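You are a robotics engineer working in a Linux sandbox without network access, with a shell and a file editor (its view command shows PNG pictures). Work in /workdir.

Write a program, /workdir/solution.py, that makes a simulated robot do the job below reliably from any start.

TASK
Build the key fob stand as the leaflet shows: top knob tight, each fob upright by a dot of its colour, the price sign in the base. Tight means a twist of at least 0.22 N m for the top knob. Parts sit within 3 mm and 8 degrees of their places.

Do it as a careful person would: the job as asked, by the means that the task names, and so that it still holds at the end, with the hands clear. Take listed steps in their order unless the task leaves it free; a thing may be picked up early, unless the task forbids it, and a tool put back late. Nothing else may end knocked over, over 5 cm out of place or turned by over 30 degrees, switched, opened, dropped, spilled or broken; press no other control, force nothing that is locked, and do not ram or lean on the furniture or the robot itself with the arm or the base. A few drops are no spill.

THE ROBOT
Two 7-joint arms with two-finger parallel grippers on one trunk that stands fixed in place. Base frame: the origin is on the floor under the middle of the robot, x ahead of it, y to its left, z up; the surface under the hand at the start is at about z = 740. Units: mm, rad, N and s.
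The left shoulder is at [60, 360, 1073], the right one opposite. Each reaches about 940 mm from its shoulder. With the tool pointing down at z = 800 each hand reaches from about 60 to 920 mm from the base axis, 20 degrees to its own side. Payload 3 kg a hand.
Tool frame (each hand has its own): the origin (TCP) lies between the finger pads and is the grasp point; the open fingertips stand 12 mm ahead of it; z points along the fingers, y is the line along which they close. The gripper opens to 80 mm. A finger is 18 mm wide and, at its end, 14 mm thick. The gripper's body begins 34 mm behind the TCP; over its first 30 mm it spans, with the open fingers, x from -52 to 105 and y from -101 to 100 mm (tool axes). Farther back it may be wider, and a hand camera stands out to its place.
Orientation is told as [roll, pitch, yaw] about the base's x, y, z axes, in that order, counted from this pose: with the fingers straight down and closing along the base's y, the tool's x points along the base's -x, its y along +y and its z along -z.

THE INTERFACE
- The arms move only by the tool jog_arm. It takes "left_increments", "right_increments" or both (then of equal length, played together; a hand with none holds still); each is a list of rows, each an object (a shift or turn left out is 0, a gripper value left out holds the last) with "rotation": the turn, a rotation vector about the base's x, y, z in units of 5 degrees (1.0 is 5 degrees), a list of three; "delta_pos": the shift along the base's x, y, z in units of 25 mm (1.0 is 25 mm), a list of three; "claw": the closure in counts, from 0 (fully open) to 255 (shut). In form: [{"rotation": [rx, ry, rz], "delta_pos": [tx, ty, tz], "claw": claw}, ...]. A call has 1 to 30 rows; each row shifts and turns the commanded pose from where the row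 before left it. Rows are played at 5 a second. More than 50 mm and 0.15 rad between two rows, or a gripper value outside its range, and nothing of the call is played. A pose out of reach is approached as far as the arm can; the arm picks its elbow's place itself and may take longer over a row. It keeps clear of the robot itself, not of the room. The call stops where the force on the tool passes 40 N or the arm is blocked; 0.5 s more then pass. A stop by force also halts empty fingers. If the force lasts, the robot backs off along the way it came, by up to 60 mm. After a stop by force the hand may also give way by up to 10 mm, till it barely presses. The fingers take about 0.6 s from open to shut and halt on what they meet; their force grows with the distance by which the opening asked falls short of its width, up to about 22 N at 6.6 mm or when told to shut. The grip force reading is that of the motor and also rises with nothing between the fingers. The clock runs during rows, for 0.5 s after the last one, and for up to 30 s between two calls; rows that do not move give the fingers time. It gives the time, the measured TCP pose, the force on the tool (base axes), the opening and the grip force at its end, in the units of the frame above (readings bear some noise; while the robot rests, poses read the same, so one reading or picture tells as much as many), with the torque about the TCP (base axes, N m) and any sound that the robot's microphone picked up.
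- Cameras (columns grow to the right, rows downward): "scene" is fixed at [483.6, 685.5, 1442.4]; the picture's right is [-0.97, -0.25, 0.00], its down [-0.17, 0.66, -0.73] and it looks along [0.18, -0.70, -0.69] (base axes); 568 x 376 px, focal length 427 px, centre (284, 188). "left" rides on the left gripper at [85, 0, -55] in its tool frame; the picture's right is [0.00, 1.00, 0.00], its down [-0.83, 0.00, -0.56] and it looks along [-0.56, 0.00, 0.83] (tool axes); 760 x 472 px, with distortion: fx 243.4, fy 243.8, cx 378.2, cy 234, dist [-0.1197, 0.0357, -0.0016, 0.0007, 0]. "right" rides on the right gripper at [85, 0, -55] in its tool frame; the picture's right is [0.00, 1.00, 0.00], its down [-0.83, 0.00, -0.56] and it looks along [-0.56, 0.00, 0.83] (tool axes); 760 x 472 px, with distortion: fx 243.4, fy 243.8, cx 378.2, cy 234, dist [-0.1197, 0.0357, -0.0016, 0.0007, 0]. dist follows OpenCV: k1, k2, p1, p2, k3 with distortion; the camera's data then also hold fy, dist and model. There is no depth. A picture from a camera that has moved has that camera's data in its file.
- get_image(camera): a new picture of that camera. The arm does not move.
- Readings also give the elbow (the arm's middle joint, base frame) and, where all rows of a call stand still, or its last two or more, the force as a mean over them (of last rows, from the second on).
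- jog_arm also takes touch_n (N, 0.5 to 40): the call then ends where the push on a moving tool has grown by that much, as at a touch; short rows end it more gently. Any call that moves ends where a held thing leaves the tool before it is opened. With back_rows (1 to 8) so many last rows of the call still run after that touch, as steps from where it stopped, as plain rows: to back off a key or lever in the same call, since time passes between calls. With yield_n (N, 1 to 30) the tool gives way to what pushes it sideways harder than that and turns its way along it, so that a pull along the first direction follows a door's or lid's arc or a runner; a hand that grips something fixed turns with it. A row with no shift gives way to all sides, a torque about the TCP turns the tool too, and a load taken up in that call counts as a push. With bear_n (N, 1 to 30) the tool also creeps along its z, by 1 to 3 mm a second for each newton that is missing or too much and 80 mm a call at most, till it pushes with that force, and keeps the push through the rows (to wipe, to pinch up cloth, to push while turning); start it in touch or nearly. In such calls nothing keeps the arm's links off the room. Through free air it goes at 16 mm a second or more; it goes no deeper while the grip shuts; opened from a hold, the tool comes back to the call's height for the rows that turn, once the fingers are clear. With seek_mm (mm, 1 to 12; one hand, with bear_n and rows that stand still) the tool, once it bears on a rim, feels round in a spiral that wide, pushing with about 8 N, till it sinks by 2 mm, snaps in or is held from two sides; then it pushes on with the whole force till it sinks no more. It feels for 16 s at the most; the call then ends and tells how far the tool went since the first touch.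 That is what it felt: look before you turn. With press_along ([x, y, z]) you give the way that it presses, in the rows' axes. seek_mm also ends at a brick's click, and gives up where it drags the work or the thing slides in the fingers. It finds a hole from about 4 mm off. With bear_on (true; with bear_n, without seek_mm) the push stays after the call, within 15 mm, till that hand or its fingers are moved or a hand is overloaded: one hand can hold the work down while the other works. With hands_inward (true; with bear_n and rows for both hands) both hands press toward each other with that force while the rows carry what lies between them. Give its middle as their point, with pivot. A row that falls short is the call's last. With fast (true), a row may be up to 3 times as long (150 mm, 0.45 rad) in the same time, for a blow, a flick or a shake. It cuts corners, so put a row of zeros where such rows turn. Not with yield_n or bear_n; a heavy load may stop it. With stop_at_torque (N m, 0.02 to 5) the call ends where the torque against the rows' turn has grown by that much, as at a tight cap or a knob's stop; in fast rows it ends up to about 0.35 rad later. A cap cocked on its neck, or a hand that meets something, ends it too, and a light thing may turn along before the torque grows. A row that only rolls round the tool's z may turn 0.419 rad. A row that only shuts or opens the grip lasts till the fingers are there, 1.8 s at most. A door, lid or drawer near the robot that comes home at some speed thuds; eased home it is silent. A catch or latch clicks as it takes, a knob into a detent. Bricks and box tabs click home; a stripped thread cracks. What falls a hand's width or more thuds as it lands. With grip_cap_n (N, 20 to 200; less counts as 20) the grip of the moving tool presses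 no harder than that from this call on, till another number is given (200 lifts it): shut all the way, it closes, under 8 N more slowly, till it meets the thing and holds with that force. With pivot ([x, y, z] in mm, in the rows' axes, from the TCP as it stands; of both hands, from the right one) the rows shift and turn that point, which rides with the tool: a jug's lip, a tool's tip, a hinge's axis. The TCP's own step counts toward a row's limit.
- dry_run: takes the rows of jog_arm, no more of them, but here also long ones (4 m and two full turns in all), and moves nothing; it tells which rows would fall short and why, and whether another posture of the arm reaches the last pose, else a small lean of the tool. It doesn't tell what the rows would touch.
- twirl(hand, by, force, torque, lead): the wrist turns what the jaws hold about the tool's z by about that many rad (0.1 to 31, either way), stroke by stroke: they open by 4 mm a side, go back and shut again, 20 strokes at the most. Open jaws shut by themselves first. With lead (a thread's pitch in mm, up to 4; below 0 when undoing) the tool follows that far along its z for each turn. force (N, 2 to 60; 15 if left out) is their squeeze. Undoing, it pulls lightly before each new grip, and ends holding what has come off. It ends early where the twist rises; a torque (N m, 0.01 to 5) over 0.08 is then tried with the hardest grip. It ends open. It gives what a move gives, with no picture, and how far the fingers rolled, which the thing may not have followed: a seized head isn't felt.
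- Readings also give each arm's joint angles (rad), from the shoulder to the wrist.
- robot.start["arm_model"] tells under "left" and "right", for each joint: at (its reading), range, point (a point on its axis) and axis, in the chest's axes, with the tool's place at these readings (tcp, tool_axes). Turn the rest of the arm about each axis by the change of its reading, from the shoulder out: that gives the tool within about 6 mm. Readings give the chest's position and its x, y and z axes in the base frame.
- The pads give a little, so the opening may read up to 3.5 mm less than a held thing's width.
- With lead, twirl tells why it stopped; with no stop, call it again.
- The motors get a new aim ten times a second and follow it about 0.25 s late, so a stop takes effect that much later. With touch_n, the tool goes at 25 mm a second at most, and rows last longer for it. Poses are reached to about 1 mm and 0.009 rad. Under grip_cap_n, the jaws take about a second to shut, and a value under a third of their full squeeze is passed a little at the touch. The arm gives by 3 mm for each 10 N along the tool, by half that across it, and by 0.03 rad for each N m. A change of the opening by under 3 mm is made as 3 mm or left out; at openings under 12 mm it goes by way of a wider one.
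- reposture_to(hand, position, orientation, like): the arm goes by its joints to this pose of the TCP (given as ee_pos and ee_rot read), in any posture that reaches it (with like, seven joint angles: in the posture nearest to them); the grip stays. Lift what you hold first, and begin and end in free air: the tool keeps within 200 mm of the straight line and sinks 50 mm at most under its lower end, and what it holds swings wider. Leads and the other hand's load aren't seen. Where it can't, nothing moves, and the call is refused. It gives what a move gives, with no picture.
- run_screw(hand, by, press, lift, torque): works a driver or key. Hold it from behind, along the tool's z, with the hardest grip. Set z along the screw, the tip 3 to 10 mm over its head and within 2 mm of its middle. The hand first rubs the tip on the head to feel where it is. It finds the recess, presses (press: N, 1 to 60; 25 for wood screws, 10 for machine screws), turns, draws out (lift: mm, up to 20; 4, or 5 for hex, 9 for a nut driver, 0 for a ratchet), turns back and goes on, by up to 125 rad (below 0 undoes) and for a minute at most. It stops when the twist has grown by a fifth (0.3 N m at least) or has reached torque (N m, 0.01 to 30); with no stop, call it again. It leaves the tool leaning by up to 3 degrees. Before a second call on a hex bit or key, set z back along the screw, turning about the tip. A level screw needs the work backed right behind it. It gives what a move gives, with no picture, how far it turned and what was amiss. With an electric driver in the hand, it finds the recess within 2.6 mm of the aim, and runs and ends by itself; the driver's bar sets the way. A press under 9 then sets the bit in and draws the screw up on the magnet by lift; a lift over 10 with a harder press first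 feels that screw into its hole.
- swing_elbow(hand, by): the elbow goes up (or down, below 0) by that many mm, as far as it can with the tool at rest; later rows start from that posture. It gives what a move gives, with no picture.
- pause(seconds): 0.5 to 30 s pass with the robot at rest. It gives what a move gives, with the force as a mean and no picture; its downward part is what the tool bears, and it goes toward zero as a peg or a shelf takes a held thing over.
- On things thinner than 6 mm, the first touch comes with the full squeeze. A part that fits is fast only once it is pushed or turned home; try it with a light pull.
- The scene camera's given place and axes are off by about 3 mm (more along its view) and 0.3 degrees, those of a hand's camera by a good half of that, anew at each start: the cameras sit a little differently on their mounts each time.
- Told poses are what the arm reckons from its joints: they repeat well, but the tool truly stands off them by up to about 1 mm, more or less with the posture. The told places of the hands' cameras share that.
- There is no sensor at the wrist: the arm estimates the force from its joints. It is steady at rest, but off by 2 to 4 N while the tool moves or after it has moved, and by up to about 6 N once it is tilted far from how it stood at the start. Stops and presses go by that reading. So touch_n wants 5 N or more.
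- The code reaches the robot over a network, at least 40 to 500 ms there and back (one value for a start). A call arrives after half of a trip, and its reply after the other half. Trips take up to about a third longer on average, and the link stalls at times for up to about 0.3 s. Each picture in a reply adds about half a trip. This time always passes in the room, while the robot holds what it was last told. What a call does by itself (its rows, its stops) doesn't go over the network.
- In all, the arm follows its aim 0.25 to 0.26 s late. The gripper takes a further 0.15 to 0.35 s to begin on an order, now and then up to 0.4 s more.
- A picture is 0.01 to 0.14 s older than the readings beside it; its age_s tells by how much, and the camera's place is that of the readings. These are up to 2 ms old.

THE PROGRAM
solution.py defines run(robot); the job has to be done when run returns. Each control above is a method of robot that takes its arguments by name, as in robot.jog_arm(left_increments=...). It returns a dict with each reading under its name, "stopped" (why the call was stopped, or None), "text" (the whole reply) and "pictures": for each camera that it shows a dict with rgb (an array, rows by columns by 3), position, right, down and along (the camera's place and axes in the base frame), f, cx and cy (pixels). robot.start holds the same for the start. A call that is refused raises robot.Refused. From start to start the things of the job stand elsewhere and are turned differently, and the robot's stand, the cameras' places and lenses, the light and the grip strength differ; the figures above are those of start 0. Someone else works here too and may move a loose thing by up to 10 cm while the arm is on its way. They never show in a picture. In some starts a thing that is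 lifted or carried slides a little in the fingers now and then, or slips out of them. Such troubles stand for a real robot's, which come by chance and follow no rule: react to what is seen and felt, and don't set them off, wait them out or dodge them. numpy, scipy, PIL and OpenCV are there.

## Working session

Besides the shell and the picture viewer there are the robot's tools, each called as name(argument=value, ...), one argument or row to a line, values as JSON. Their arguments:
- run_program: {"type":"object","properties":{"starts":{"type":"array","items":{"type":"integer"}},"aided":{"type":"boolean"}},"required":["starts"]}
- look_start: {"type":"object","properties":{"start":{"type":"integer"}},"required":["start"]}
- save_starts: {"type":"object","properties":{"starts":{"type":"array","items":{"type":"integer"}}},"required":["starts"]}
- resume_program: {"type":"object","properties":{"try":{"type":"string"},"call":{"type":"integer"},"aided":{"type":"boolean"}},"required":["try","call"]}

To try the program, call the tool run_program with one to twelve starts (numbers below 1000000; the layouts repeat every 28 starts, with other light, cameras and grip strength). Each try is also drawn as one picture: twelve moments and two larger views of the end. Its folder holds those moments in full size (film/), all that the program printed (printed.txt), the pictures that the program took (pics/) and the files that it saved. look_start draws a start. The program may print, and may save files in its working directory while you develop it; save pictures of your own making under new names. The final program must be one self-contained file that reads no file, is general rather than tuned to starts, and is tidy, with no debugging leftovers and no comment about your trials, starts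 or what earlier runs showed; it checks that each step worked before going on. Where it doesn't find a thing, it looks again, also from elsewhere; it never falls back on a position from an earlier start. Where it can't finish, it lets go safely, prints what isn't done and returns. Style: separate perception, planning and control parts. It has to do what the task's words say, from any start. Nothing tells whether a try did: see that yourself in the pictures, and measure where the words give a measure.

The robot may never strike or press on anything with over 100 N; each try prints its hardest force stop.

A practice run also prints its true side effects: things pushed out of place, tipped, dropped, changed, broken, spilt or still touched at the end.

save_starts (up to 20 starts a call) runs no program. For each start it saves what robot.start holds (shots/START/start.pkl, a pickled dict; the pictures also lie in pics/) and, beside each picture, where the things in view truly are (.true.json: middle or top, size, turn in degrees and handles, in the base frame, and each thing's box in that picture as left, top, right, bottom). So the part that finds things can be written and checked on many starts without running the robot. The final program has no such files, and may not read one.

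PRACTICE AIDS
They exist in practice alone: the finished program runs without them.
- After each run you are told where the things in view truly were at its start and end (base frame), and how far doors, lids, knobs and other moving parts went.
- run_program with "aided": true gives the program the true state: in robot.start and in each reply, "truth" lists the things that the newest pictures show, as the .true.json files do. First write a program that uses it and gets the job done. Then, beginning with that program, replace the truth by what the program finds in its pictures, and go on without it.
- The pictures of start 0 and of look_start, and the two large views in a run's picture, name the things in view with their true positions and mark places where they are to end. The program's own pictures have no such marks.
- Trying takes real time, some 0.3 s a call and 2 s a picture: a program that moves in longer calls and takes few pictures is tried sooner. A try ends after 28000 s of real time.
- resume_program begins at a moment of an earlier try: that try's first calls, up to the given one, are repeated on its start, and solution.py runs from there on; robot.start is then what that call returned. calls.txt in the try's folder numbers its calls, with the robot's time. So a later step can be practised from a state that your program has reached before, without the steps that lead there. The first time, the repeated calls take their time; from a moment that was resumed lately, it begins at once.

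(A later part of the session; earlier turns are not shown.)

```bash
cd /workdir && cat src/a_model.py
```

```text
"""Builds the key fob stand of the leaflet with two arms and their hand cameras.

Sections: geometry, model of the parts, perception, planning, control, the job.
Lengths are in mm, angles in degrees, poses are 4 x 4 matrices in the base frame.
"""
import itertools
from dataclasses import dataclass, field
from functools import cached_property, lru_cache

import cv2
import numpy as np
from scipy import ndimage
from scipy.spatial.transform import Rotation

# =============================================================================
# Geometry
# =============================================================================

UP = np.array([0.0, 0.0, 1.0])


def shift(x=0.0, y=0.0, z=0.0):
    pose = np.eye(4)
    pose[:3, 3] = x, y, z
    return pose


def turn(axis, angle):
    i, j = {"x": (1, 2), "y": (2, 0), "z": (0, 1)}[axis]
    cos, sin = np.cos(np.radians(angle)), np.sin(np.radians(angle))
    pose = np.eye(4)
    pose[[i, i, j, j], [i, j, i, j]] = cos, -sin, sin, cos
    return pose


def motion(step):
    """The pose for a shift (first three numbers) and a rotation vector (last three)."""
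    pose = shift(*step[:3])
    pose[:3, :3] = Rotation.from_rotvec(step[3:], degrees=True).as_matrix()
    return pose


def step_between(start, end):
    """Shift and rotation vector, in base axes, that lead from one pose to another."""
    spin = Rotation.from_matrix(end[:3, :3] @ start[:3, :3].T).as_rotvec(degrees=True)
    return end[:3, 3] - start[:3, 3], spin


def raised(pose, height):
    return shift(z=height) @ pose


def apply(pose, points):
    return points @ pose[:3, :3].T + pose[:3, 3]


def inverse(pose):
    return np.linalg.inv(pose)


def length(vectors):
    return np.sqrt(np.einsum("...i,...i", vectors, vectors))


def unit(vectors):
    return vectors / np.maximum(length(vectors), 1e-9)[..., None]


def wrap(angle, period=360.0):
    return (angle + period / 2) % period - period / 2


def bearing(vectors):
    return np.degrees(np.arctan2(vectors[..., 1], vectors[..., 0]))


def tilt(pose):
    return np.degrees(np.arccos(np.clip(pose[2, 2], -1, 1)))


# =============================================================================
# Model of the parts and of the hand
# =============================================================================

TABLE_Z = 740.0

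# Mean and spread of (log brightness, log red/green, log green/blue), relative to the table top.
TONES = {
    "table": ((0.0, 0.0, 0.0), (0.5, 0.06, 0.07)),
    "pad": ((-1.2, 0.05, 0.08), (0.4, 0.06, 0.07)),
    "white": ((0.8, 0.07, 0.1), (0.25, 0.06, 0.06)),
    "walnut": ((-0.6, 0.33, 0.25), (0.5, 0.09, 0.09)),
    "beech": ((0.1, 0.22, 0.36), (0.55, 0.06, 0.09)),
    "orange": ((-0.4, 0.66, 0.65), (0.55, 0.13, 0.2)),
    "yellow": ((-0.2, 0.3, 1.2), (0.55, 0.1, 0.35)),
    "red": ((-0.5, 0.85, 0.2), (0.6, 0.25, 0.12)),
    "blue": ((-0.4, -0.25, -0.38), (0.6, 0.17, 0.16)),
    "green": ((-0.4, -0.35, 0.48), (0.6, 0.22, 0.15)),
    "bore": ((-2.1, 0.4, 0.3), (0.4, 0.25, 0.3)),
    "slot": ((-0.9, 0.28, 0.46), (0.3, 0.06, 0.09)),
}
COLOURS = list(TONES)
TONE_MEANS = np.array([mean for mean, _ in TONES.values()], np.float32)
TONE_SPREADS = np.array([spread for _, spread in TONES.values()], np.float32)
TABLE = COLOURS.index("table")
PLAIN = [COLOURS.index(name) for name in ("table", "pad")]
HOLLOW = [COLOURS.index(name) for name in ("bore", "slot")]
UNKNOWN = -1


@dataclass(eq=False)
class Solid:
    """A box, or a cylinder about its z axis. One without thickness is a mark on a surface."""
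    frame: np.ndarray
    half: np.ndarray
    colour: int
    round: bool

    @property
    def is_mark(self):
        return self.half[2] < 0.1

    def edges(self, spacing, eye=None):
        """Points and tangents along the edges, and along the outline as seen from `eye`."""
        points, tangents = [], []

        def line(middle, axis):
            count = int(np.clip(2 * self.half[axis] / spacing, 1, 60))
            along = np.outer((np.arange(count) + 0.5) * 2 / count - 1, np.eye(3)[axis])
            points.append(middle + along * self.half)
            tangents.append(np.tile(np.eye(3)[axis], (count, 1)))

        ends = (0,) if self.is_mark else (-1, 1)
        if self.round:
            radius = self.half[0]
            count = 4 * int(np.clip(np.pi * radius / 2 / spacing, 2, 40))
            angles = np.arange(count) * 2 * np.pi / count
            ring = np.c_[np.cos(angles), np.sin(angles), 0 * angles]
            for end in ends:
                points.append(radius * ring + end * self.half[2] * UP)
                tangents.append(np.cross(UP, ring))
            if eye is not None:
                eye = apply(inverse(self.frame), eye)
                aside = np.arccos(radius / max(length(eye[:2]), radius))
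                angles = np.arctan2(eye[1], eye[0]) + np.array([-aside, aside])
            for angle in angles if self.half[2] > spacing else ():
                line(radius * np.array([np.cos(angle), np.sin(angle), 0]), 2)
        else:
            for side, end in itertools.product((-1, 1), ends):
                line(self.half * (0, side, end), 0)
                line(self.half * (side, 0, end), 1)
                if end:
                    line(self.half * (side, end, 0), 2)
        return apply(self.frame, np.vstack(points)), np.vstack(tangents) @ self.frame[:3, :3].T

    def surface(self, spacing):
        ticks = [np.linspace(-1, 1, int(2 * half / spacing) + 2) for half in self.half]
        cube = np.stack(np.meshgrid(*ticks), -1).reshape(-1, 3)
        cube = cube[np.abs(cube).max(1) == 1]
        if self.round:
            cube[:, :2] = unit(cube[:, :2]) * np.abs(cube[:, :2]).max(1, keepdims=True)
        return apply(self.frame, cube * self.half)


def box(colour, xs, ys, zs, frame=np.eye(4), round=False):
    """Each extent is a (low, high) pair, or a size that is centred on zero."""
    spans = np.array([(-s / 2, s / 2) if np.isscalar(s) else sorted(s) for s in (xs, ys, zs)], float)
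    colour = UNKNOWN if colour is None else COLOURS.index(colour)
    return Solid(frame @ shift(*spans.mean(1)), np.ptp(spans, axis=1) / 2, colour, round)


def cylinder(colour, diameter, zs, frame=np.eye(4)):
    return box(colour, diameter, diameter, zs, frame, round=True)


def mark(z):
    return z - 0.05, z + 0.05


@dataclass(eq=False)
class Body:
    """A rigid thing. Its origin is under its middle, and z is up when it stands as it should."""
    name: str
    solids: list
    height: float = 0.0
    symmetry: float = 360.0    # it looks the same after this turn about z; 0 for round things
    reversible: bool = False   # it looks the same upside down
    grip_width: float = 0.0
    grip_height: float = 0.0
    delicacy: float = 1.0      # how much it matters that it is set down gently
    pose: np.ndarray = field(default_factory=shift)
    riders: list = field(default_factory=list)

    def family(self):
        return [self] + [body for rider in self.riders for body in rider.family()]

    def move_to(self, pose):
        change = pose @ inverse(self.pose)
        for body in self.family():
            body.pose = change @ body.pose

    def surface(self, spacing):
        return apply(self.pose, np.vstack([solid.surface(spacing) for solid in self.solids if not solid.is_mark]))

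    @property
    def middle(self):
        return apply(self.pose, UP * self.height / 2)


BASE_THICKNESS, POST_TOP, STUD_TOP, KNOB_THREAD = 24.0, 200.0, 215.0, 6.0
DISC_THICKNESS, SLOT_DEPTH = 16.0, 12.0
RACK_THICKNESS, RACK_FLOOR = 14.0, 4.0
SIGN_SLOT = shift(x=-118.0, z=BASE_THICKNESS - SLOT_DEPTH)
UPRIGHT_DISC = turn("y", 90)
# Colour: tier, distance of the slots from the post, distance of the dots, bearing of the first.
FOB_PLACES = {
    "red": ("large tier", 76.0, 64.0, 0),
    "blue": ("large tier", 76.0, 64.0, 45),
    "green": ("small tier", 40.0, 28.0, 0),
}


def make_base():
    """The origin is under the post, and the sign's slot lies toward -x."""
    return Body("base", [
        box("walnut", (-135, 75), 150, (0, BASE_THICKNESS)),
        box("bore", 7.7, 51, mark(SLOT_DEPTH), SIGN_SLOT),
        box("beech", 14, 14, (BASE_THICKNESS, POST_TOP)),
        cylinder(None, 6, (POST_TOP, STUD_TOP)),
    ], STUD_TOP, grip_width=14, grip_height=POST_TOP - 16)


def make_sleeve(name, colour, height):
    solids = [cylinder(colour, 32, (0, height))] + [cylinder("bore", 20.1, mark(z)) for z in (0, height)]
    return Body(name, solids, height, symmetry=0, reversible=True, grip_width=32,
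                grip_height=max(height - 6, 18))


def make_tier(name, diameter):
    solids = [cylinder("beech", diameter, (0, DISC_THICKNESS)),
              cylinder("beech", 34, (DISC_THICKNESS, 30)),
              box("slot", 14.5, 14.5, mark(30))]
    for colour, (tier, slot, dot, first) in FOB_PLACES.items():
        for angle in range(first, 360, 90) if tier == name else ():
            solids.append(box("slot", 7.7, 29, mark(DISC_THICKNESS), turn("z", angle) @ shift(slot)))
            solids.append(cylinder(colour, 9, mark(DISC_THICKNESS), turn("z", angle) @ shift(dot)))
    return Body(name, solids, 30, symmetry=90, grip_width=34, grip_height=32, delicacy=3)


def make_knob():
    solids = [cylinder("walnut", 36, (1, 22)), cylinder("walnut", 33, (0, 24))]
    return Body("knob", solids, 24, symmetry=0, grip_width=36, grip_height=17)


def make_fob(colour):
    """Like the sign, it faces along x."""
    return Body(f"{colour} fob", [
        box(colour, 7, 28, (0, 32)),
        cylinder(colour, 28, 7, shift(z=32) @ UPRIGHT_DISC),
        cylinder(None, 21, 2.5, shift(z=57.5) @ UPRIGHT_DISC),
    ], 68, symmetry=180, grip_width=28, grip_height=39)


def make_rack():
    rack = Body("rack", [box("beech", 156, 180, (0, RACK_THICKNESS))], RACK_THICKNESS, pose=np.eye(4))
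    for (column, colour), row in itertools.product(enumerate(FOB_PLACES), range(4)):
        fob = make_fob(colour)
        fob.pose = shift(40 * row - 60, 62 - 62 * column, RACK_FLOOR)
        rack.riders.append(fob)
    return rack


def make_holder():
    sign = Body("sign", [box("yellow", 7, 50, (0, 40))], 40, symmetry=180, grip_width=50, grip_height=34,
                pose=shift(z=RACK_FLOOR))
    return Body("holder", [box("beech", 36, 72, (0, RACK_THICKNESS))], RACK_THICKNESS, symmetry=180,
                pose=np.eye(4), riders=[sign])


def make_hand(opening, pose=np.eye(4)):
    """The gripper with its camera and the arm's last link, in the tool frame."""
    gap = opening / 2
    solids = [box(None, 42, 206, (-100, -34)),
              box(None, (-52, -21), 36, (-80, -46)),
              box(None, (77, 113), 28, (-83, -49)),
              box(None, (21, 55), 28, (-100, -80)),
              box(None, (55, 80), 28, (-92, -68)),
              cylinder(None, 92, (-260, -105)),
              box(None, 70, (0, 100), (-165, -120)),
              box(None, 40, (-100, 0), (-125, -100))]
    for side in (-1, 1):
        solids.append(box(None, 18, (side * gap, side * (gap + 14)), (-10, 12)))
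        solids.append(box(None, 21, (side * (gap + 3), side * (gap + 27)), (-34, -10)))
    return Body("hand", solids, pose=pose)


def make_pads(opening, pose):
    """The camera's side of the dark finger pads; their uneven faces and their roots are masked."""
    gap, solids = opening / 2, []
    for side in (-1, 1):
        solids.append(box("pad", (0, 8.75), (side * (gap + 0.5), side * (gap + 9.4)), (-7, 9.5)))
        solids.append(box(None, 19, (side * (gap - 1), side * (gap + 1.5)), (-8, 10)))
        solids.append(box(None, 19, (side * (gap - 1), side * (gap + 14)), (-10, -4)))
    return Body("pads", solids, pose=pose)


class Scene:
    """The solids of some bodies where they stand now, for casting rays and taking distances."""

    def __init__(self, bodies):
        self.solids = [solid for body in bodies for solid in body.solids]
        frames = np.array([body.pose @ solid.frame for body in bodies for solid in body.solids])
        self.axes, self.centres = frames[:, :3, :3], frames[:, :3, 3]
        self.half = np.array([solid.half for solid in self.solids])
        self.round = np.array([solid.round for solid in self.solids])
        self.colours = np.array([solid.colour for solid in self.solids] + [TABLE])

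    def cast(self, origin, directions):
        """Depth and index of the solid that each ray meets first; -1 stands for the table behind."""
        toward = self.centres - origin
        near = (toward @ directions.T) ** 2 > (length(toward) ** 2 - length(self.half) ** 2)[:, None]
        solid, ray = np.nonzero(near)
        start = np.einsum("sji,sj->si", self.axes, -toward)[solid]
        heading = np.einsum("kji,kj->ki", self.axes[solid], directions[ray]) + 1e-12
        half, round = self.half[solid], self.round[solid]
        middle, spread = -start / heading, half / np.abs(heading)
        speed = (heading[round, :2] ** 2).sum(1)
        closest = -(start[round, :2] * heading[round, :2]).sum(1) / speed
        chord = closest ** 2 - ((start[round, :2] ** 2).sum(1) - half[round, 0] ** 2) / speed
        middle[round, :2] = closest[:, None]
        spread[round, :2] = (np.sign(chord) * np.sqrt(np.abs(chord)))[:, None]
        entry, leave = (middle - spread).max(1), (middle + spread).min(1)
        hits = np.flatnonzero((entry > 0) & (entry < leave))
        hits = hits[np.argsort(-entry[hits])]
        depth, first = np.full(len(directions), np.inf), np.full(len(directions), -1)
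        depth[ray[hits]], first[ray[hits]] = entry[hits], solid[hits]
        return depth, first
```

```bash
cd /workdir && cat src/b_perception.py
```

```text
# =============================================================================
# Perception
# =============================================================================

CELL = 3.0
SIGHTED, SUPPORTED = 0.42, 0.38
WORK_AREA = (330.0, 1140.0, -690.0, 750.0)
TONE_WEIGHTS = np.array([1 / 0.45, 1 / 0.08, 1 / 0.1], np.float32)


def camera_pose(picture):
    left, _, right = np.linalg.svd(np.array([picture["right"], picture["down"], picture["along"]], float))
    pose = shift(*picture["position"])
    pose[:3, :3] = (left @ right).T
    return pose


class View:
    """One picture of a hand camera, with the hand that took it."""

    def __init__(self, picture, hand, mount_error=np.zeros(3), table_tone=np.zeros(3)):
        pose = camera_pose(picture)
        self.axes = pose[:3, :3].T
        self.origin = pose[:3, 3] + hand.pose[:3, :3] @ mount_error
        self.focal = np.array([picture["f"], picture.get("fy", picture["f"])])
        self.centre = np.array([picture["cx"], picture["cy"]])
        self.distortion = np.array(picture.get("dist", np.zeros(5)), float)
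        self.hand = hand
        self.rgb = cv2.GaussianBlur(np.asarray(picture["rgb"], np.float32), (0, 0), 0.6)
        self.table_tone = np.float32(table_tone)

    def project(self, points):
        """Pixel of each point; points that the lens cannot see land far outside the picture."""
        local = (points - self.origin) @ self.axes.T
        depth = np.maximum(local[..., 2], 1.0)
        x, y = np.clip(local[..., 0] / depth, -9, 9), np.clip(local[..., 1] / depth, -9, 9)
        k1, k2, p1, p2, k3 = self.distortion
        r2 = x * x + y * y
        gain = 1 + r2 * (k1 + r2 * (k2 + r2 * k3))
        bent = np.stack([x * gain + 2 * p1 * x * y + p2 * (r2 + 2 * x * x),
                         y * gain + 2 * p2 * x * y + p1 * (r2 + 2 * y * y)], -1)
        return bent * self.focal + self.centre

    def shows(self, pixels, border=3):
        rows, columns = self.rgb.shape[:2]
        return np.all((pixels > border) & (pixels < np.array([columns, rows]) - 1 - border), axis=-1)

    def tones(self, rgb):
        red, green, blue = np.moveaxis(np.log(np.maximum(rgb, 0) + 4), -1, 0)
        return np.stack([(red + green + blue) / 3, red - green, green - blue], -1) - self.table_tone

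    @cached_property
    def colour_odds(self):
        """For each colour, how likely each pixel is to show it."""
        tones = self.tones(self.rgb)
        odds = np.array([(1 + length((tones - mean) / spread) ** 2 / 8) ** -5
                         for mean, spread in zip(TONE_MEANS, TONE_SPREADS)])
        odds /= odds.sum(0) + 0.002
        odds[[COLOURS.index("walnut"), COLOURS.index("beech")]] += odds[HOLLOW]
        return odds

    def depth_of(self, bodies):
        """A picture of how far away the bodies are, a little wider than they are."""
        rows, columns = self.rgb.shape[:2]
        pixels = np.stack(np.meshgrid(np.arange(1, columns, 3), np.arange(1, rows, 3)), -1)
        flat = cv2.undistortPoints(((pixels - self.centre) / self.focal).reshape(-1, 1, 2), np.eye(3), self.distortion)
        rays = unit(np.c_[flat[:, 0], np.ones(len(flat))]) @ self.axes
        depth = Scene(bodies).cast(self.origin, rays)[0].reshape(pixels.shape[:2])
        return np.float32(ndimage.minimum_filter(depth, 3)).repeat(3, 0).repeat(3, 1)

    @cached_property
    def behind_hand(self):
        return np.uint8(np.isfinite(self.depth_of([self.hand])))


class Camera:
    """A hand's camera. It learns how it sits on its mount from the finger pads that it sees."""

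    def __init__(self, picture, tool):
        self.to_tool = inverse(camera_pose(picture)) @ tool
        self.mount_error, self.table_tone = np.zeros(3), np.zeros(3)

    def view(self, picture, opening):
        hand = make_hand(opening, camera_pose(picture) @ self.to_tool)
        return View(picture, hand, self.mount_error, self.table_tone)

    def calibrate(self, shots):
        """`shots` are pictures of the table, each with the opening of the fingers."""
        errors, tones = [], []
        for picture, opening in shots:
            pads = make_pads(opening, camera_pose(picture) @ self.to_tool)
            view = View(picture, Body("no hand", [], pose=pads.pose))
            pose, support = fit(pads, [view], [], (4, 4, 4, 0, 0, 0), pads.pose)
            errors.append((support, -apply(inverse(pads.pose), pose[:3, 3])))
            xs, ys = np.mgrid[520:900:6, -200:200:6]
            pixels = view.project(np.stack([xs, ys + 0.6 * view.origin[1], np.full(xs.shape, TABLE_Z)], -1))
            tones.append(view.tones(sample(view.rgb, pixels))[view.shows(pixels)])
        best = max(support for support, _ in errors)
        self.mount_error = np.median([error for support, error in errors if support >= 0.85 * best], 0)
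        tones = np.vstack(tones)
        self.table_tone = np.percentile(tones, 30, axis=0)
        for _ in range(5):
            apart = length(tones[:, 1:] - self.table_tone[1:])
            self.table_tone = np.median(tones[apart <= np.percentile(apart, 40)], 0)


def sample(image, pixels, how=cv2.INTER_LINEAR):
    return cv2.remap(image, pixels.astype(np.float32), None, how, borderMode=cv2.BORDER_REPLICATE)


@dataclass
class Edges:
    """Points on a model's visible edges, and the edges of the picture found across each of them."""
    points: np.ndarray
    gradient: np.ndarray    # pixels across the edge for each mm that the point moves
    offsets: np.ndarray     # of the three likeliest picture edges, in pixels
    quality: np.ndarray     # 0 to 1: how well their change of colour agrees with the model's


def visible_edges(view, bodies, scene):
    """Points and tangents of the edges with a different colour on each side, and those colours."""
    points, tangents = [], []
    for body in bodies:
        eye = apply(inverse(body.pose), view.origin)
        for solid in body.solids:
            if solid.colour != UNKNOWN:
                local, along = solid.edges(3 * length(eye - solid.frame[:3, 3]) / view.focal[0], eye)
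                points.append(apply(body.pose, local))
                tangents.append(along @ body.pose[:3, :3].T)
    points, tangents = np.vstack(points), np.vstack(tangents)
    sight, distance = unit(points - view.origin), length(points - view.origin)
    across = unit(np.cross(tangents, sight))
    rays = sight + np.array([-2, -0.2, 0.2, 2])[:, None, None] * across / view.focal[0]
    depth, solid = (found.reshape(4, -1) for found in scene.cast(view.origin, unit(rays).reshape(-1, 3)))
    colour = scene.colours[solid]
    keep = (view.shows(view.project(points), 8) & (colour != UNKNOWN).all(0) & (depth[1:3].min(0) > distance - 4)
            & (colour[0] == colour[1]) & (colour[1] != colour[2]) & (colour[2] == colour[3]))
    return points[keep], tangents[keep], colour[0, keep], colour[3, keep]


def measure_edges(view, bodies, scene, reach):
    """Looks up to `reach` mm to either side of each visible edge of the bodies."""
    points, tangents, before, after = visible_edges(view, bodies, scene)
    if not len(points):
        return Edges(*[np.zeros((0, 3))] * 4)
    pixels = view.project(points)
    along = unit(view.project(points + 0.1 * tangents) - pixels)
    normal = np.c_[along[:, 1], -along[:, 0]]
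    gradient = np.stack([((view.project(points + 0.1 * axis) - pixels) * normal).sum(1) * 10
                         for axis in np.eye(3)], 1)
    span = np.ceil(np.clip(reach * np.percentile(length(gradient), 80), 3, 30)) + 2
    steps = np.arange(-span, span + 0.1, 0.5)
    line = pixels[:, None] + steps[:, None] * normal[:, None]
    profile = np.mean([sample(view.rgb, line + aside * along[:, None], cv2.INTER_CUBIC) for aside in (-1, 0, 1)], 0)
    slope = length(profile[:, 4:-2] - profile[:, 2:-4])
    low, middle, high = slope[:, :-2], slope[:, 1:-1], slope[:, 2:]
    offsets = steps[4:-4] + 0.25 * (low - high) / np.minimum(low + high - 2 * middle, -1e-6)
    tones = view.tones(profile) * TONE_WEIGHTS
    wanted = (TONE_MEANS[after] - TONE_MEANS[before]) * TONE_WEIGHTS
    agreement = np.einsum("nsc,nc->ns", tones[:, 8:] - tones[:, :-8], wanted / (wanted ** 2).sum(1)[:, None])
    peak = middle >= ndimage.maximum_filter1d(slope, 7, axis=1)[:, 1:-1]
    quality = np.clip(agreement / 0.45, 0, 1) ** 2 * peak * (middle > 2)
    best = np.argsort(np.abs(steps[4:-4]) * 0.3 / span - quality, axis=1)[:, :3]
    quality = np.take_along_axis(quality, best, 1)
    return Edges(points, gradient, np.take_along_axis(offsets, best, 1) * (quality > 0), quality)


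def solve_edges(edges, frame, spread, so_far, window):
    """The small motion, in `frame`, that lays the model's edges on those found, and how well each lies."""
    pull = edges.gradient @ frame[:3, :3]
    jacobian = np.c_[pull, np.radians(np.cross(apply(inverse(frame), edges.points), pull))]
    prior = np.diag(1 / np.maximum(spread, 1e-3) ** 2)
    step, weight = np.zeros(6), np.zeros(len(pull))
    for width in np.geomspace(max(window, 0.6), 0.6, 12):
        miss = (edges.offsets - (jacobian @ step)[:, None]) / width
        likely = edges.quality * np.exp(-0.5 * miss ** 2)
        likely /= likely.sum(1, keepdims=True) + 0.1
        weight, trust = likely.sum(1), 1 / max(width, 1.0) ** 2
        step = np.linalg.solve(trust * jacobian.T @ (weight[:, None] * jacobian) + prior,
                               trust * jacobian.T @ (likely * edges.offsets).sum(1) - prior @ so_far)
    return step, weight


def fit(body, views, others, spread, frame=None):
    """Fits a body and its riders to the pictures, without moving it.

    `spread` tells how far it may be off along and about the axes of `frame` (by default those of
    the base, at the body). Gives the pose and the share of the visible edges that bear it out.
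    """
    family, start, spread = body.family(), body.pose, np.array(spread, float)
    frame = shift(*start[:3, 3]) if frame is None else frame
    others = [other for other in others if other not in family]
    total, reach, weight = np.zeros(6), 2 * spread[:3].max() + 1, ()
    for _ in range(5):
        found = [measure_edges(view, family, Scene(family + others + [view.hand]), reach) for view in views]
        edges = Edges(*(np.vstack([getattr(one, name) for one in found]) for name in Edges.__annotations__))
        if len(edges.points) < 8:
            weight = ()
            break
        step, weight = solve_edges(edges, frame, spread, total, reach * np.median(length(edges.gradient)) / 2)
        total += step
        body.move_to(frame @ motion(total) @ inverse(frame) @ start)
        reach = max(reach / 3, 1.5)
        if length(step) < 0.25:
            break
    pose = body.pose
    body.move_to(start)
    return pose, float(np.mean(weight)) if len(weight) else 0.0


class TopView:
    """Several pictures laid over one grid of the table, at any height."""

    def __init__(self, views, area=WORK_AREA, cell=CELL):
        self.views, self.cell = views, cell
        self.grid = np.stack(np.mgrid[area[0]:area[1]:cell, area[2]:area[3]:cell], -1)
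        self._sights, self._layers = {}, {}

    def sights(self, z):
        """For each picture: the pixel of each cell, its distance, and whether it is in sight."""
        if z not in self._sights:
            points = np.dstack([self.grid, np.full(self.grid.shape[:2], z)])
            self._sights[z] = []
            for view in self.views:
                pixels = np.float32(view.project(points))
                seen = view.shows(pixels) & (sample(view.behind_hand, pixels, cv2.INTER_NEAREST) == 0)
                self._sights[z].append((view, pixels, np.float32(length(points - view.origin)), seen))
        return self._sights[z]

    def layer(self, z, colour):
        """How likely each cell at that height is to be of that colour, and how likely not to be."""
        if (z, colour) not in self._layers:
            total, weights, least = 0.0, 1e-6, 1.0
            for view, pixels, distance, seen in self.sights(z):
                odds, weight = sample(view.colour_odds[colour], pixels), seen * (300 / distance) ** 3
                total, weights = total + weight * odds, weights + weight
                least = np.where(seen, np.minimum(least, odds), least)
            self._layers[z, colour] = np.float32(total / weights), np.float32(1 - (least + total / weights) / 2)
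        return self._layers[z, colour]

    def probes(self, body):
        """Cells, counted from the body's origin: a group within each of its colours, and one around it."""
        scene, origin = Scene(body.family()), body.pose[:3, 3]
        span = int((length(scene.centres - origin) + length(scene.half)).max() / self.cell) + 4
        cells = np.stack(np.mgrid[-span:span + 1, -span:span + 1], -1)
        rays = unit(np.dstack([cells * self.cell, np.full(cells.shape[:2], -1e5)])).reshape(-1, 3)
        depth, solid = scene.cast(origin + 1e5 * UP, rays)
        level = 4 * np.round(np.maximum(scene.centres[solid, 2], origin[2] + 1e5 + depth * rays[:, 2] - 4) / 4)
        gap, nearest = ndimage.distance_transform_edt(solid.reshape(cells.shape[:2]) < 0, self.cell, True, True)
        colour, level = (a.reshape(gap.shape)[tuple(nearest)] for a in (scene.colours[solid], level))

        def choose(mask, outside):
            chosen = tuple(np.random.default_rng(0).permutation(np.argwhere(mask))[:20].T)
            return [(*probe, outside) for probe in zip(cells[chosen], level[chosen], colour[chosen])]

        within = []
        for one in set(colour.ravel()) - {UNKNOWN, *HOLLOW}:
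            inset = ndimage.distance_transform_edt((colour == one) & (gap == 0))
            within.append(choose((inset > 0) & (np.abs(inset - min(2, inset.max())) < 0.7), False))
        return within, choose((np.abs(gap - 6) < 2) & (colour != UNKNOWN), True)

    def vote(self, probes):
        total = np.zeros(self.grid.shape[:2], np.float32)
        rows, columns = total.shape
        for (down, right), z, colour, outside in probes:
            total[max(-down, 0):max(rows - down, 0), max(-right, 0):max(columns - right, 0)] += \
                self.layer(z, colour)[outside][max(down, 0):max(rows + down, 0), max(right, 0):max(columns + right, 0)]
        return total / len(probes)

    def proposals(self, body, attitudes):
        """The likeliest poses of the body: one of the attitudes, shifted over the table."""
        start = body.pose
        best, choice = np.zeros(self.grid.shape[:2]), np.zeros(self.grid.shape[:2], int)
        for index, attitude in enumerate(attitudes):
            body.move_to(attitude)
            within, around = self.probes(body)
            score = np.prod([self.vote(group) + 0.01 for group in within], 0) ** (1 / len(within)) * self.vote(around)
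            choice[score > best] = index
            best = np.maximum(best, score)
        body.move_to(start)
        peaks = np.argwhere((best == ndimage.maximum_filter(best, int(24 / self.cell))) & (best > 0.4 * best.max()))
        peaks = sorted(map(tuple, peaks), key=lambda peak: -best[peak])
        return [(best[peak], shift(*self.grid[peak]) @ attitudes[choice[peak]]) for peak in peaks]

    def sightings(self, body, attitudes, others, count=5):
        """Proposals fitted to the pictures, each with a score from 0 to 1, the best first."""
        start, found = body.pose, []
        for score, pose in self.proposals(body, attitudes):
            body.move_to(pose)
            if len(found) < count and not (others and Scene(others).covers(body.middle)):
                pose, support = fit(body, self.views, others, (4, 4, 0, 0, 0, 5))
                found.append((np.sqrt(score * support), pose))
        body.move_to(start)
        return sorted(found, key=lambda sighting: -sighting[0])

    def clutter(self, bodies):
        """How high each cell may be filled by things that are neither the table nor these bodies."""
        depths = [view.depth_of(bodies) for view in self.views]
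        levels = (3, 12, 24, 36, 48, 66, 90, 130, 190, 280)
        height, filled = np.zeros(self.grid.shape[:2]), np.ones(self.grid.shape[:2], bool)
        for level, above in zip(levels, levels[1:]):
            strange, plain = 0, 0
            for (view, pixels, distance, seen), depth in zip(self.sights(TABLE_Z + level), depths):
                known = sample(depth, pixels, cv2.INTER_NEAREST)
                odd = np.isinf(known) & (sample(view.colour_odds[PLAIN].sum(0), pixels) < 0.5)
                strange, plain = strange + (seen & odd), plain + (seen & ~odd & (known > distance))
            solid = ndimage.binary_opening((strange >= 2) & (4 * plain < strange))
            filled &= ndimage.binary_closing(solid, iterations=2) | solid
            height[filled] = above
        return height


def standing(body):
    """The attitudes in which a body can stand on the table."""
    return [shift(z=TABLE_Z) @ turn("z", angle) for angle in np.arange(0, body.symmetry or 1, 6)]


def presence(body, views, others):
    """From 0 to 1: do the colours bear out that the body is there? None where it is out of sight."""
    others = [other for other in others if other is not body]
    points, with_it, without_it = body.surface(max(body.solids[0].half) / 7), [], []
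    for view in views:
        pixels, rays = view.project(points), unit(points - view.origin)
        scenes = Scene(others + [view.hand, body]), Scene(others + [view.hand])
        there, gone = (scene.colours[scene.cast(view.origin, rays)[1]] for scene in scenes)
        telling = view.shows(pixels) & (there != gone) & (gone != UNKNOWN) & ~np.isin(there, [UNKNOWN, *HOLLOW])
        columns, rows = np.round(pixels[telling]).astype(int).T
        with_it.extend(view.colour_odds[there[telling], rows, columns])
        without_it.extend(view.colour_odds[gone[telling], rows, columns])
    return float(np.mean(np.array(with_it) > np.maximum(without_it, 0.2))) if len(with_it) >= 12 else None


def outline(points):
    return cv2.convexHull(np.float32(points[:, :2]))[:, 0]


class Bench:
    """What is known of the things on the table."""

    def __init__(self):
        self.base, self.rack, self.holder = make_base(), make_rack(), make_holder()
        self.stack = [make_sleeve("short sleeve", "walnut", 20), make_tier("large tier", 190),
                      make_sleeve("long sleeve", "walnut", 54), make_tier("small tier", 112),
                      make_sleeve("orange sleeve", "orange", 44), make_knob()]
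        self.knob, self.fobs, self.sign = self.stack[-1], list(self.rack.riders), self.holder.riders[0]
        self.bodies = [self.base, self.rack, self.holder, *self.stack, *self.fobs, self.sign]
        self.clutter = []       # outlines of strange things, each with the height of its top
        self.table = None       # an outline within which there surely is table

    def named(self, name):
        return next(body for body in self.bodies if body.name == name)

    def besides(self, body):
        family = body.family() if body else []
        return [other for other in self.bodies if other not in family]

    def host_of(self, body):
        return next((host for host in self.bodies if body in host.riders), None)

    def set_host(self, body, host):
        for other in self.bodies:
            other.riders = [rider for rider in other.riders if rider is not body] + [body] * (other is host)

    def survey(self, views):
        """Finds all things, the big ones and the surest first; returns those that it cannot find."""
        top, found = TopView(views), []
        things = [self.base, self.rack, self.holder, *self.stack]
        for round_ones in (False, True):
            known = [body for thing in found for body in thing.family()]
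            sightings = [(score, pose, body) for body in things if (body.symmetry == 0) == round_ones
                         for score, pose in top.sightings(body, standing(body), known)]
            for score, pose, body in sorted(sightings, key=lambda sighting: -sighting[0]):
                taken = any(length(pose[:3, 3] - other.pose[:3, 3]) < 28 for other in found)
                if score > SIGHTED and body not in found and not taken:
                    body.move_to(pose)
                    found.append(body)
        if len(found) == len(things):
            self.table = outline(np.vstack([thing.surface(10) for thing in things]))
            self.map_clutter(views)
        return [thing for thing in things if thing not in found]

    def map_clutter(self, views):
        top = TopView(views, cell=6)
        heights = top.clutter(self.bodies)
        # A flat patch of strange colour looks tall as well, but a rack is set up with room for a hand.
        for body in [*self.fobs, self.sign]:
            heights[length(top.grid - body.pose[:2, 3]) < 135] = 0
        self.clutter = [(top.grid[contour[:, 0, 1], contour[:, 0, 0]], TABLE_Z + height)
                        for height in np.unique(heights[heights > 0])
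                        for contour in cv2.findContours(np.uint8(heights >= height), cv2.RETR_EXTERNAL,
                                                        cv2.CHAIN_APPROX_SIMPLE)[0]]

    def refine(self, body, views, spread=(2.5, 2.5, 1, 0.2, 0.2, 2.5)):
        """Measures a body that is about where it is thought to be; tells whether it is there."""
        pose, support = fit(body, views, self.bodies, spread)
        if support >= SUPPORTED:
            body.move_to(pose)
        return support >= SUPPORTED

    def search(self, body, views, attitudes, radius):
        """Looks for a body around the place where it last was; tells whether it is found."""
        x, y = body.pose[:2, 3]
        area = np.clip([x - radius, x + radius, y - radius, y + radius],
                       np.repeat(WORK_AREA[::2], 2), np.repeat(WORK_AREA[1::2], 2))
        for score, pose in TopView(views, area).sightings(body, attitudes, self.besides(body))[:1]:
            if score > SIGHTED:
                body.move_to(pose)
                return True
        return False
```

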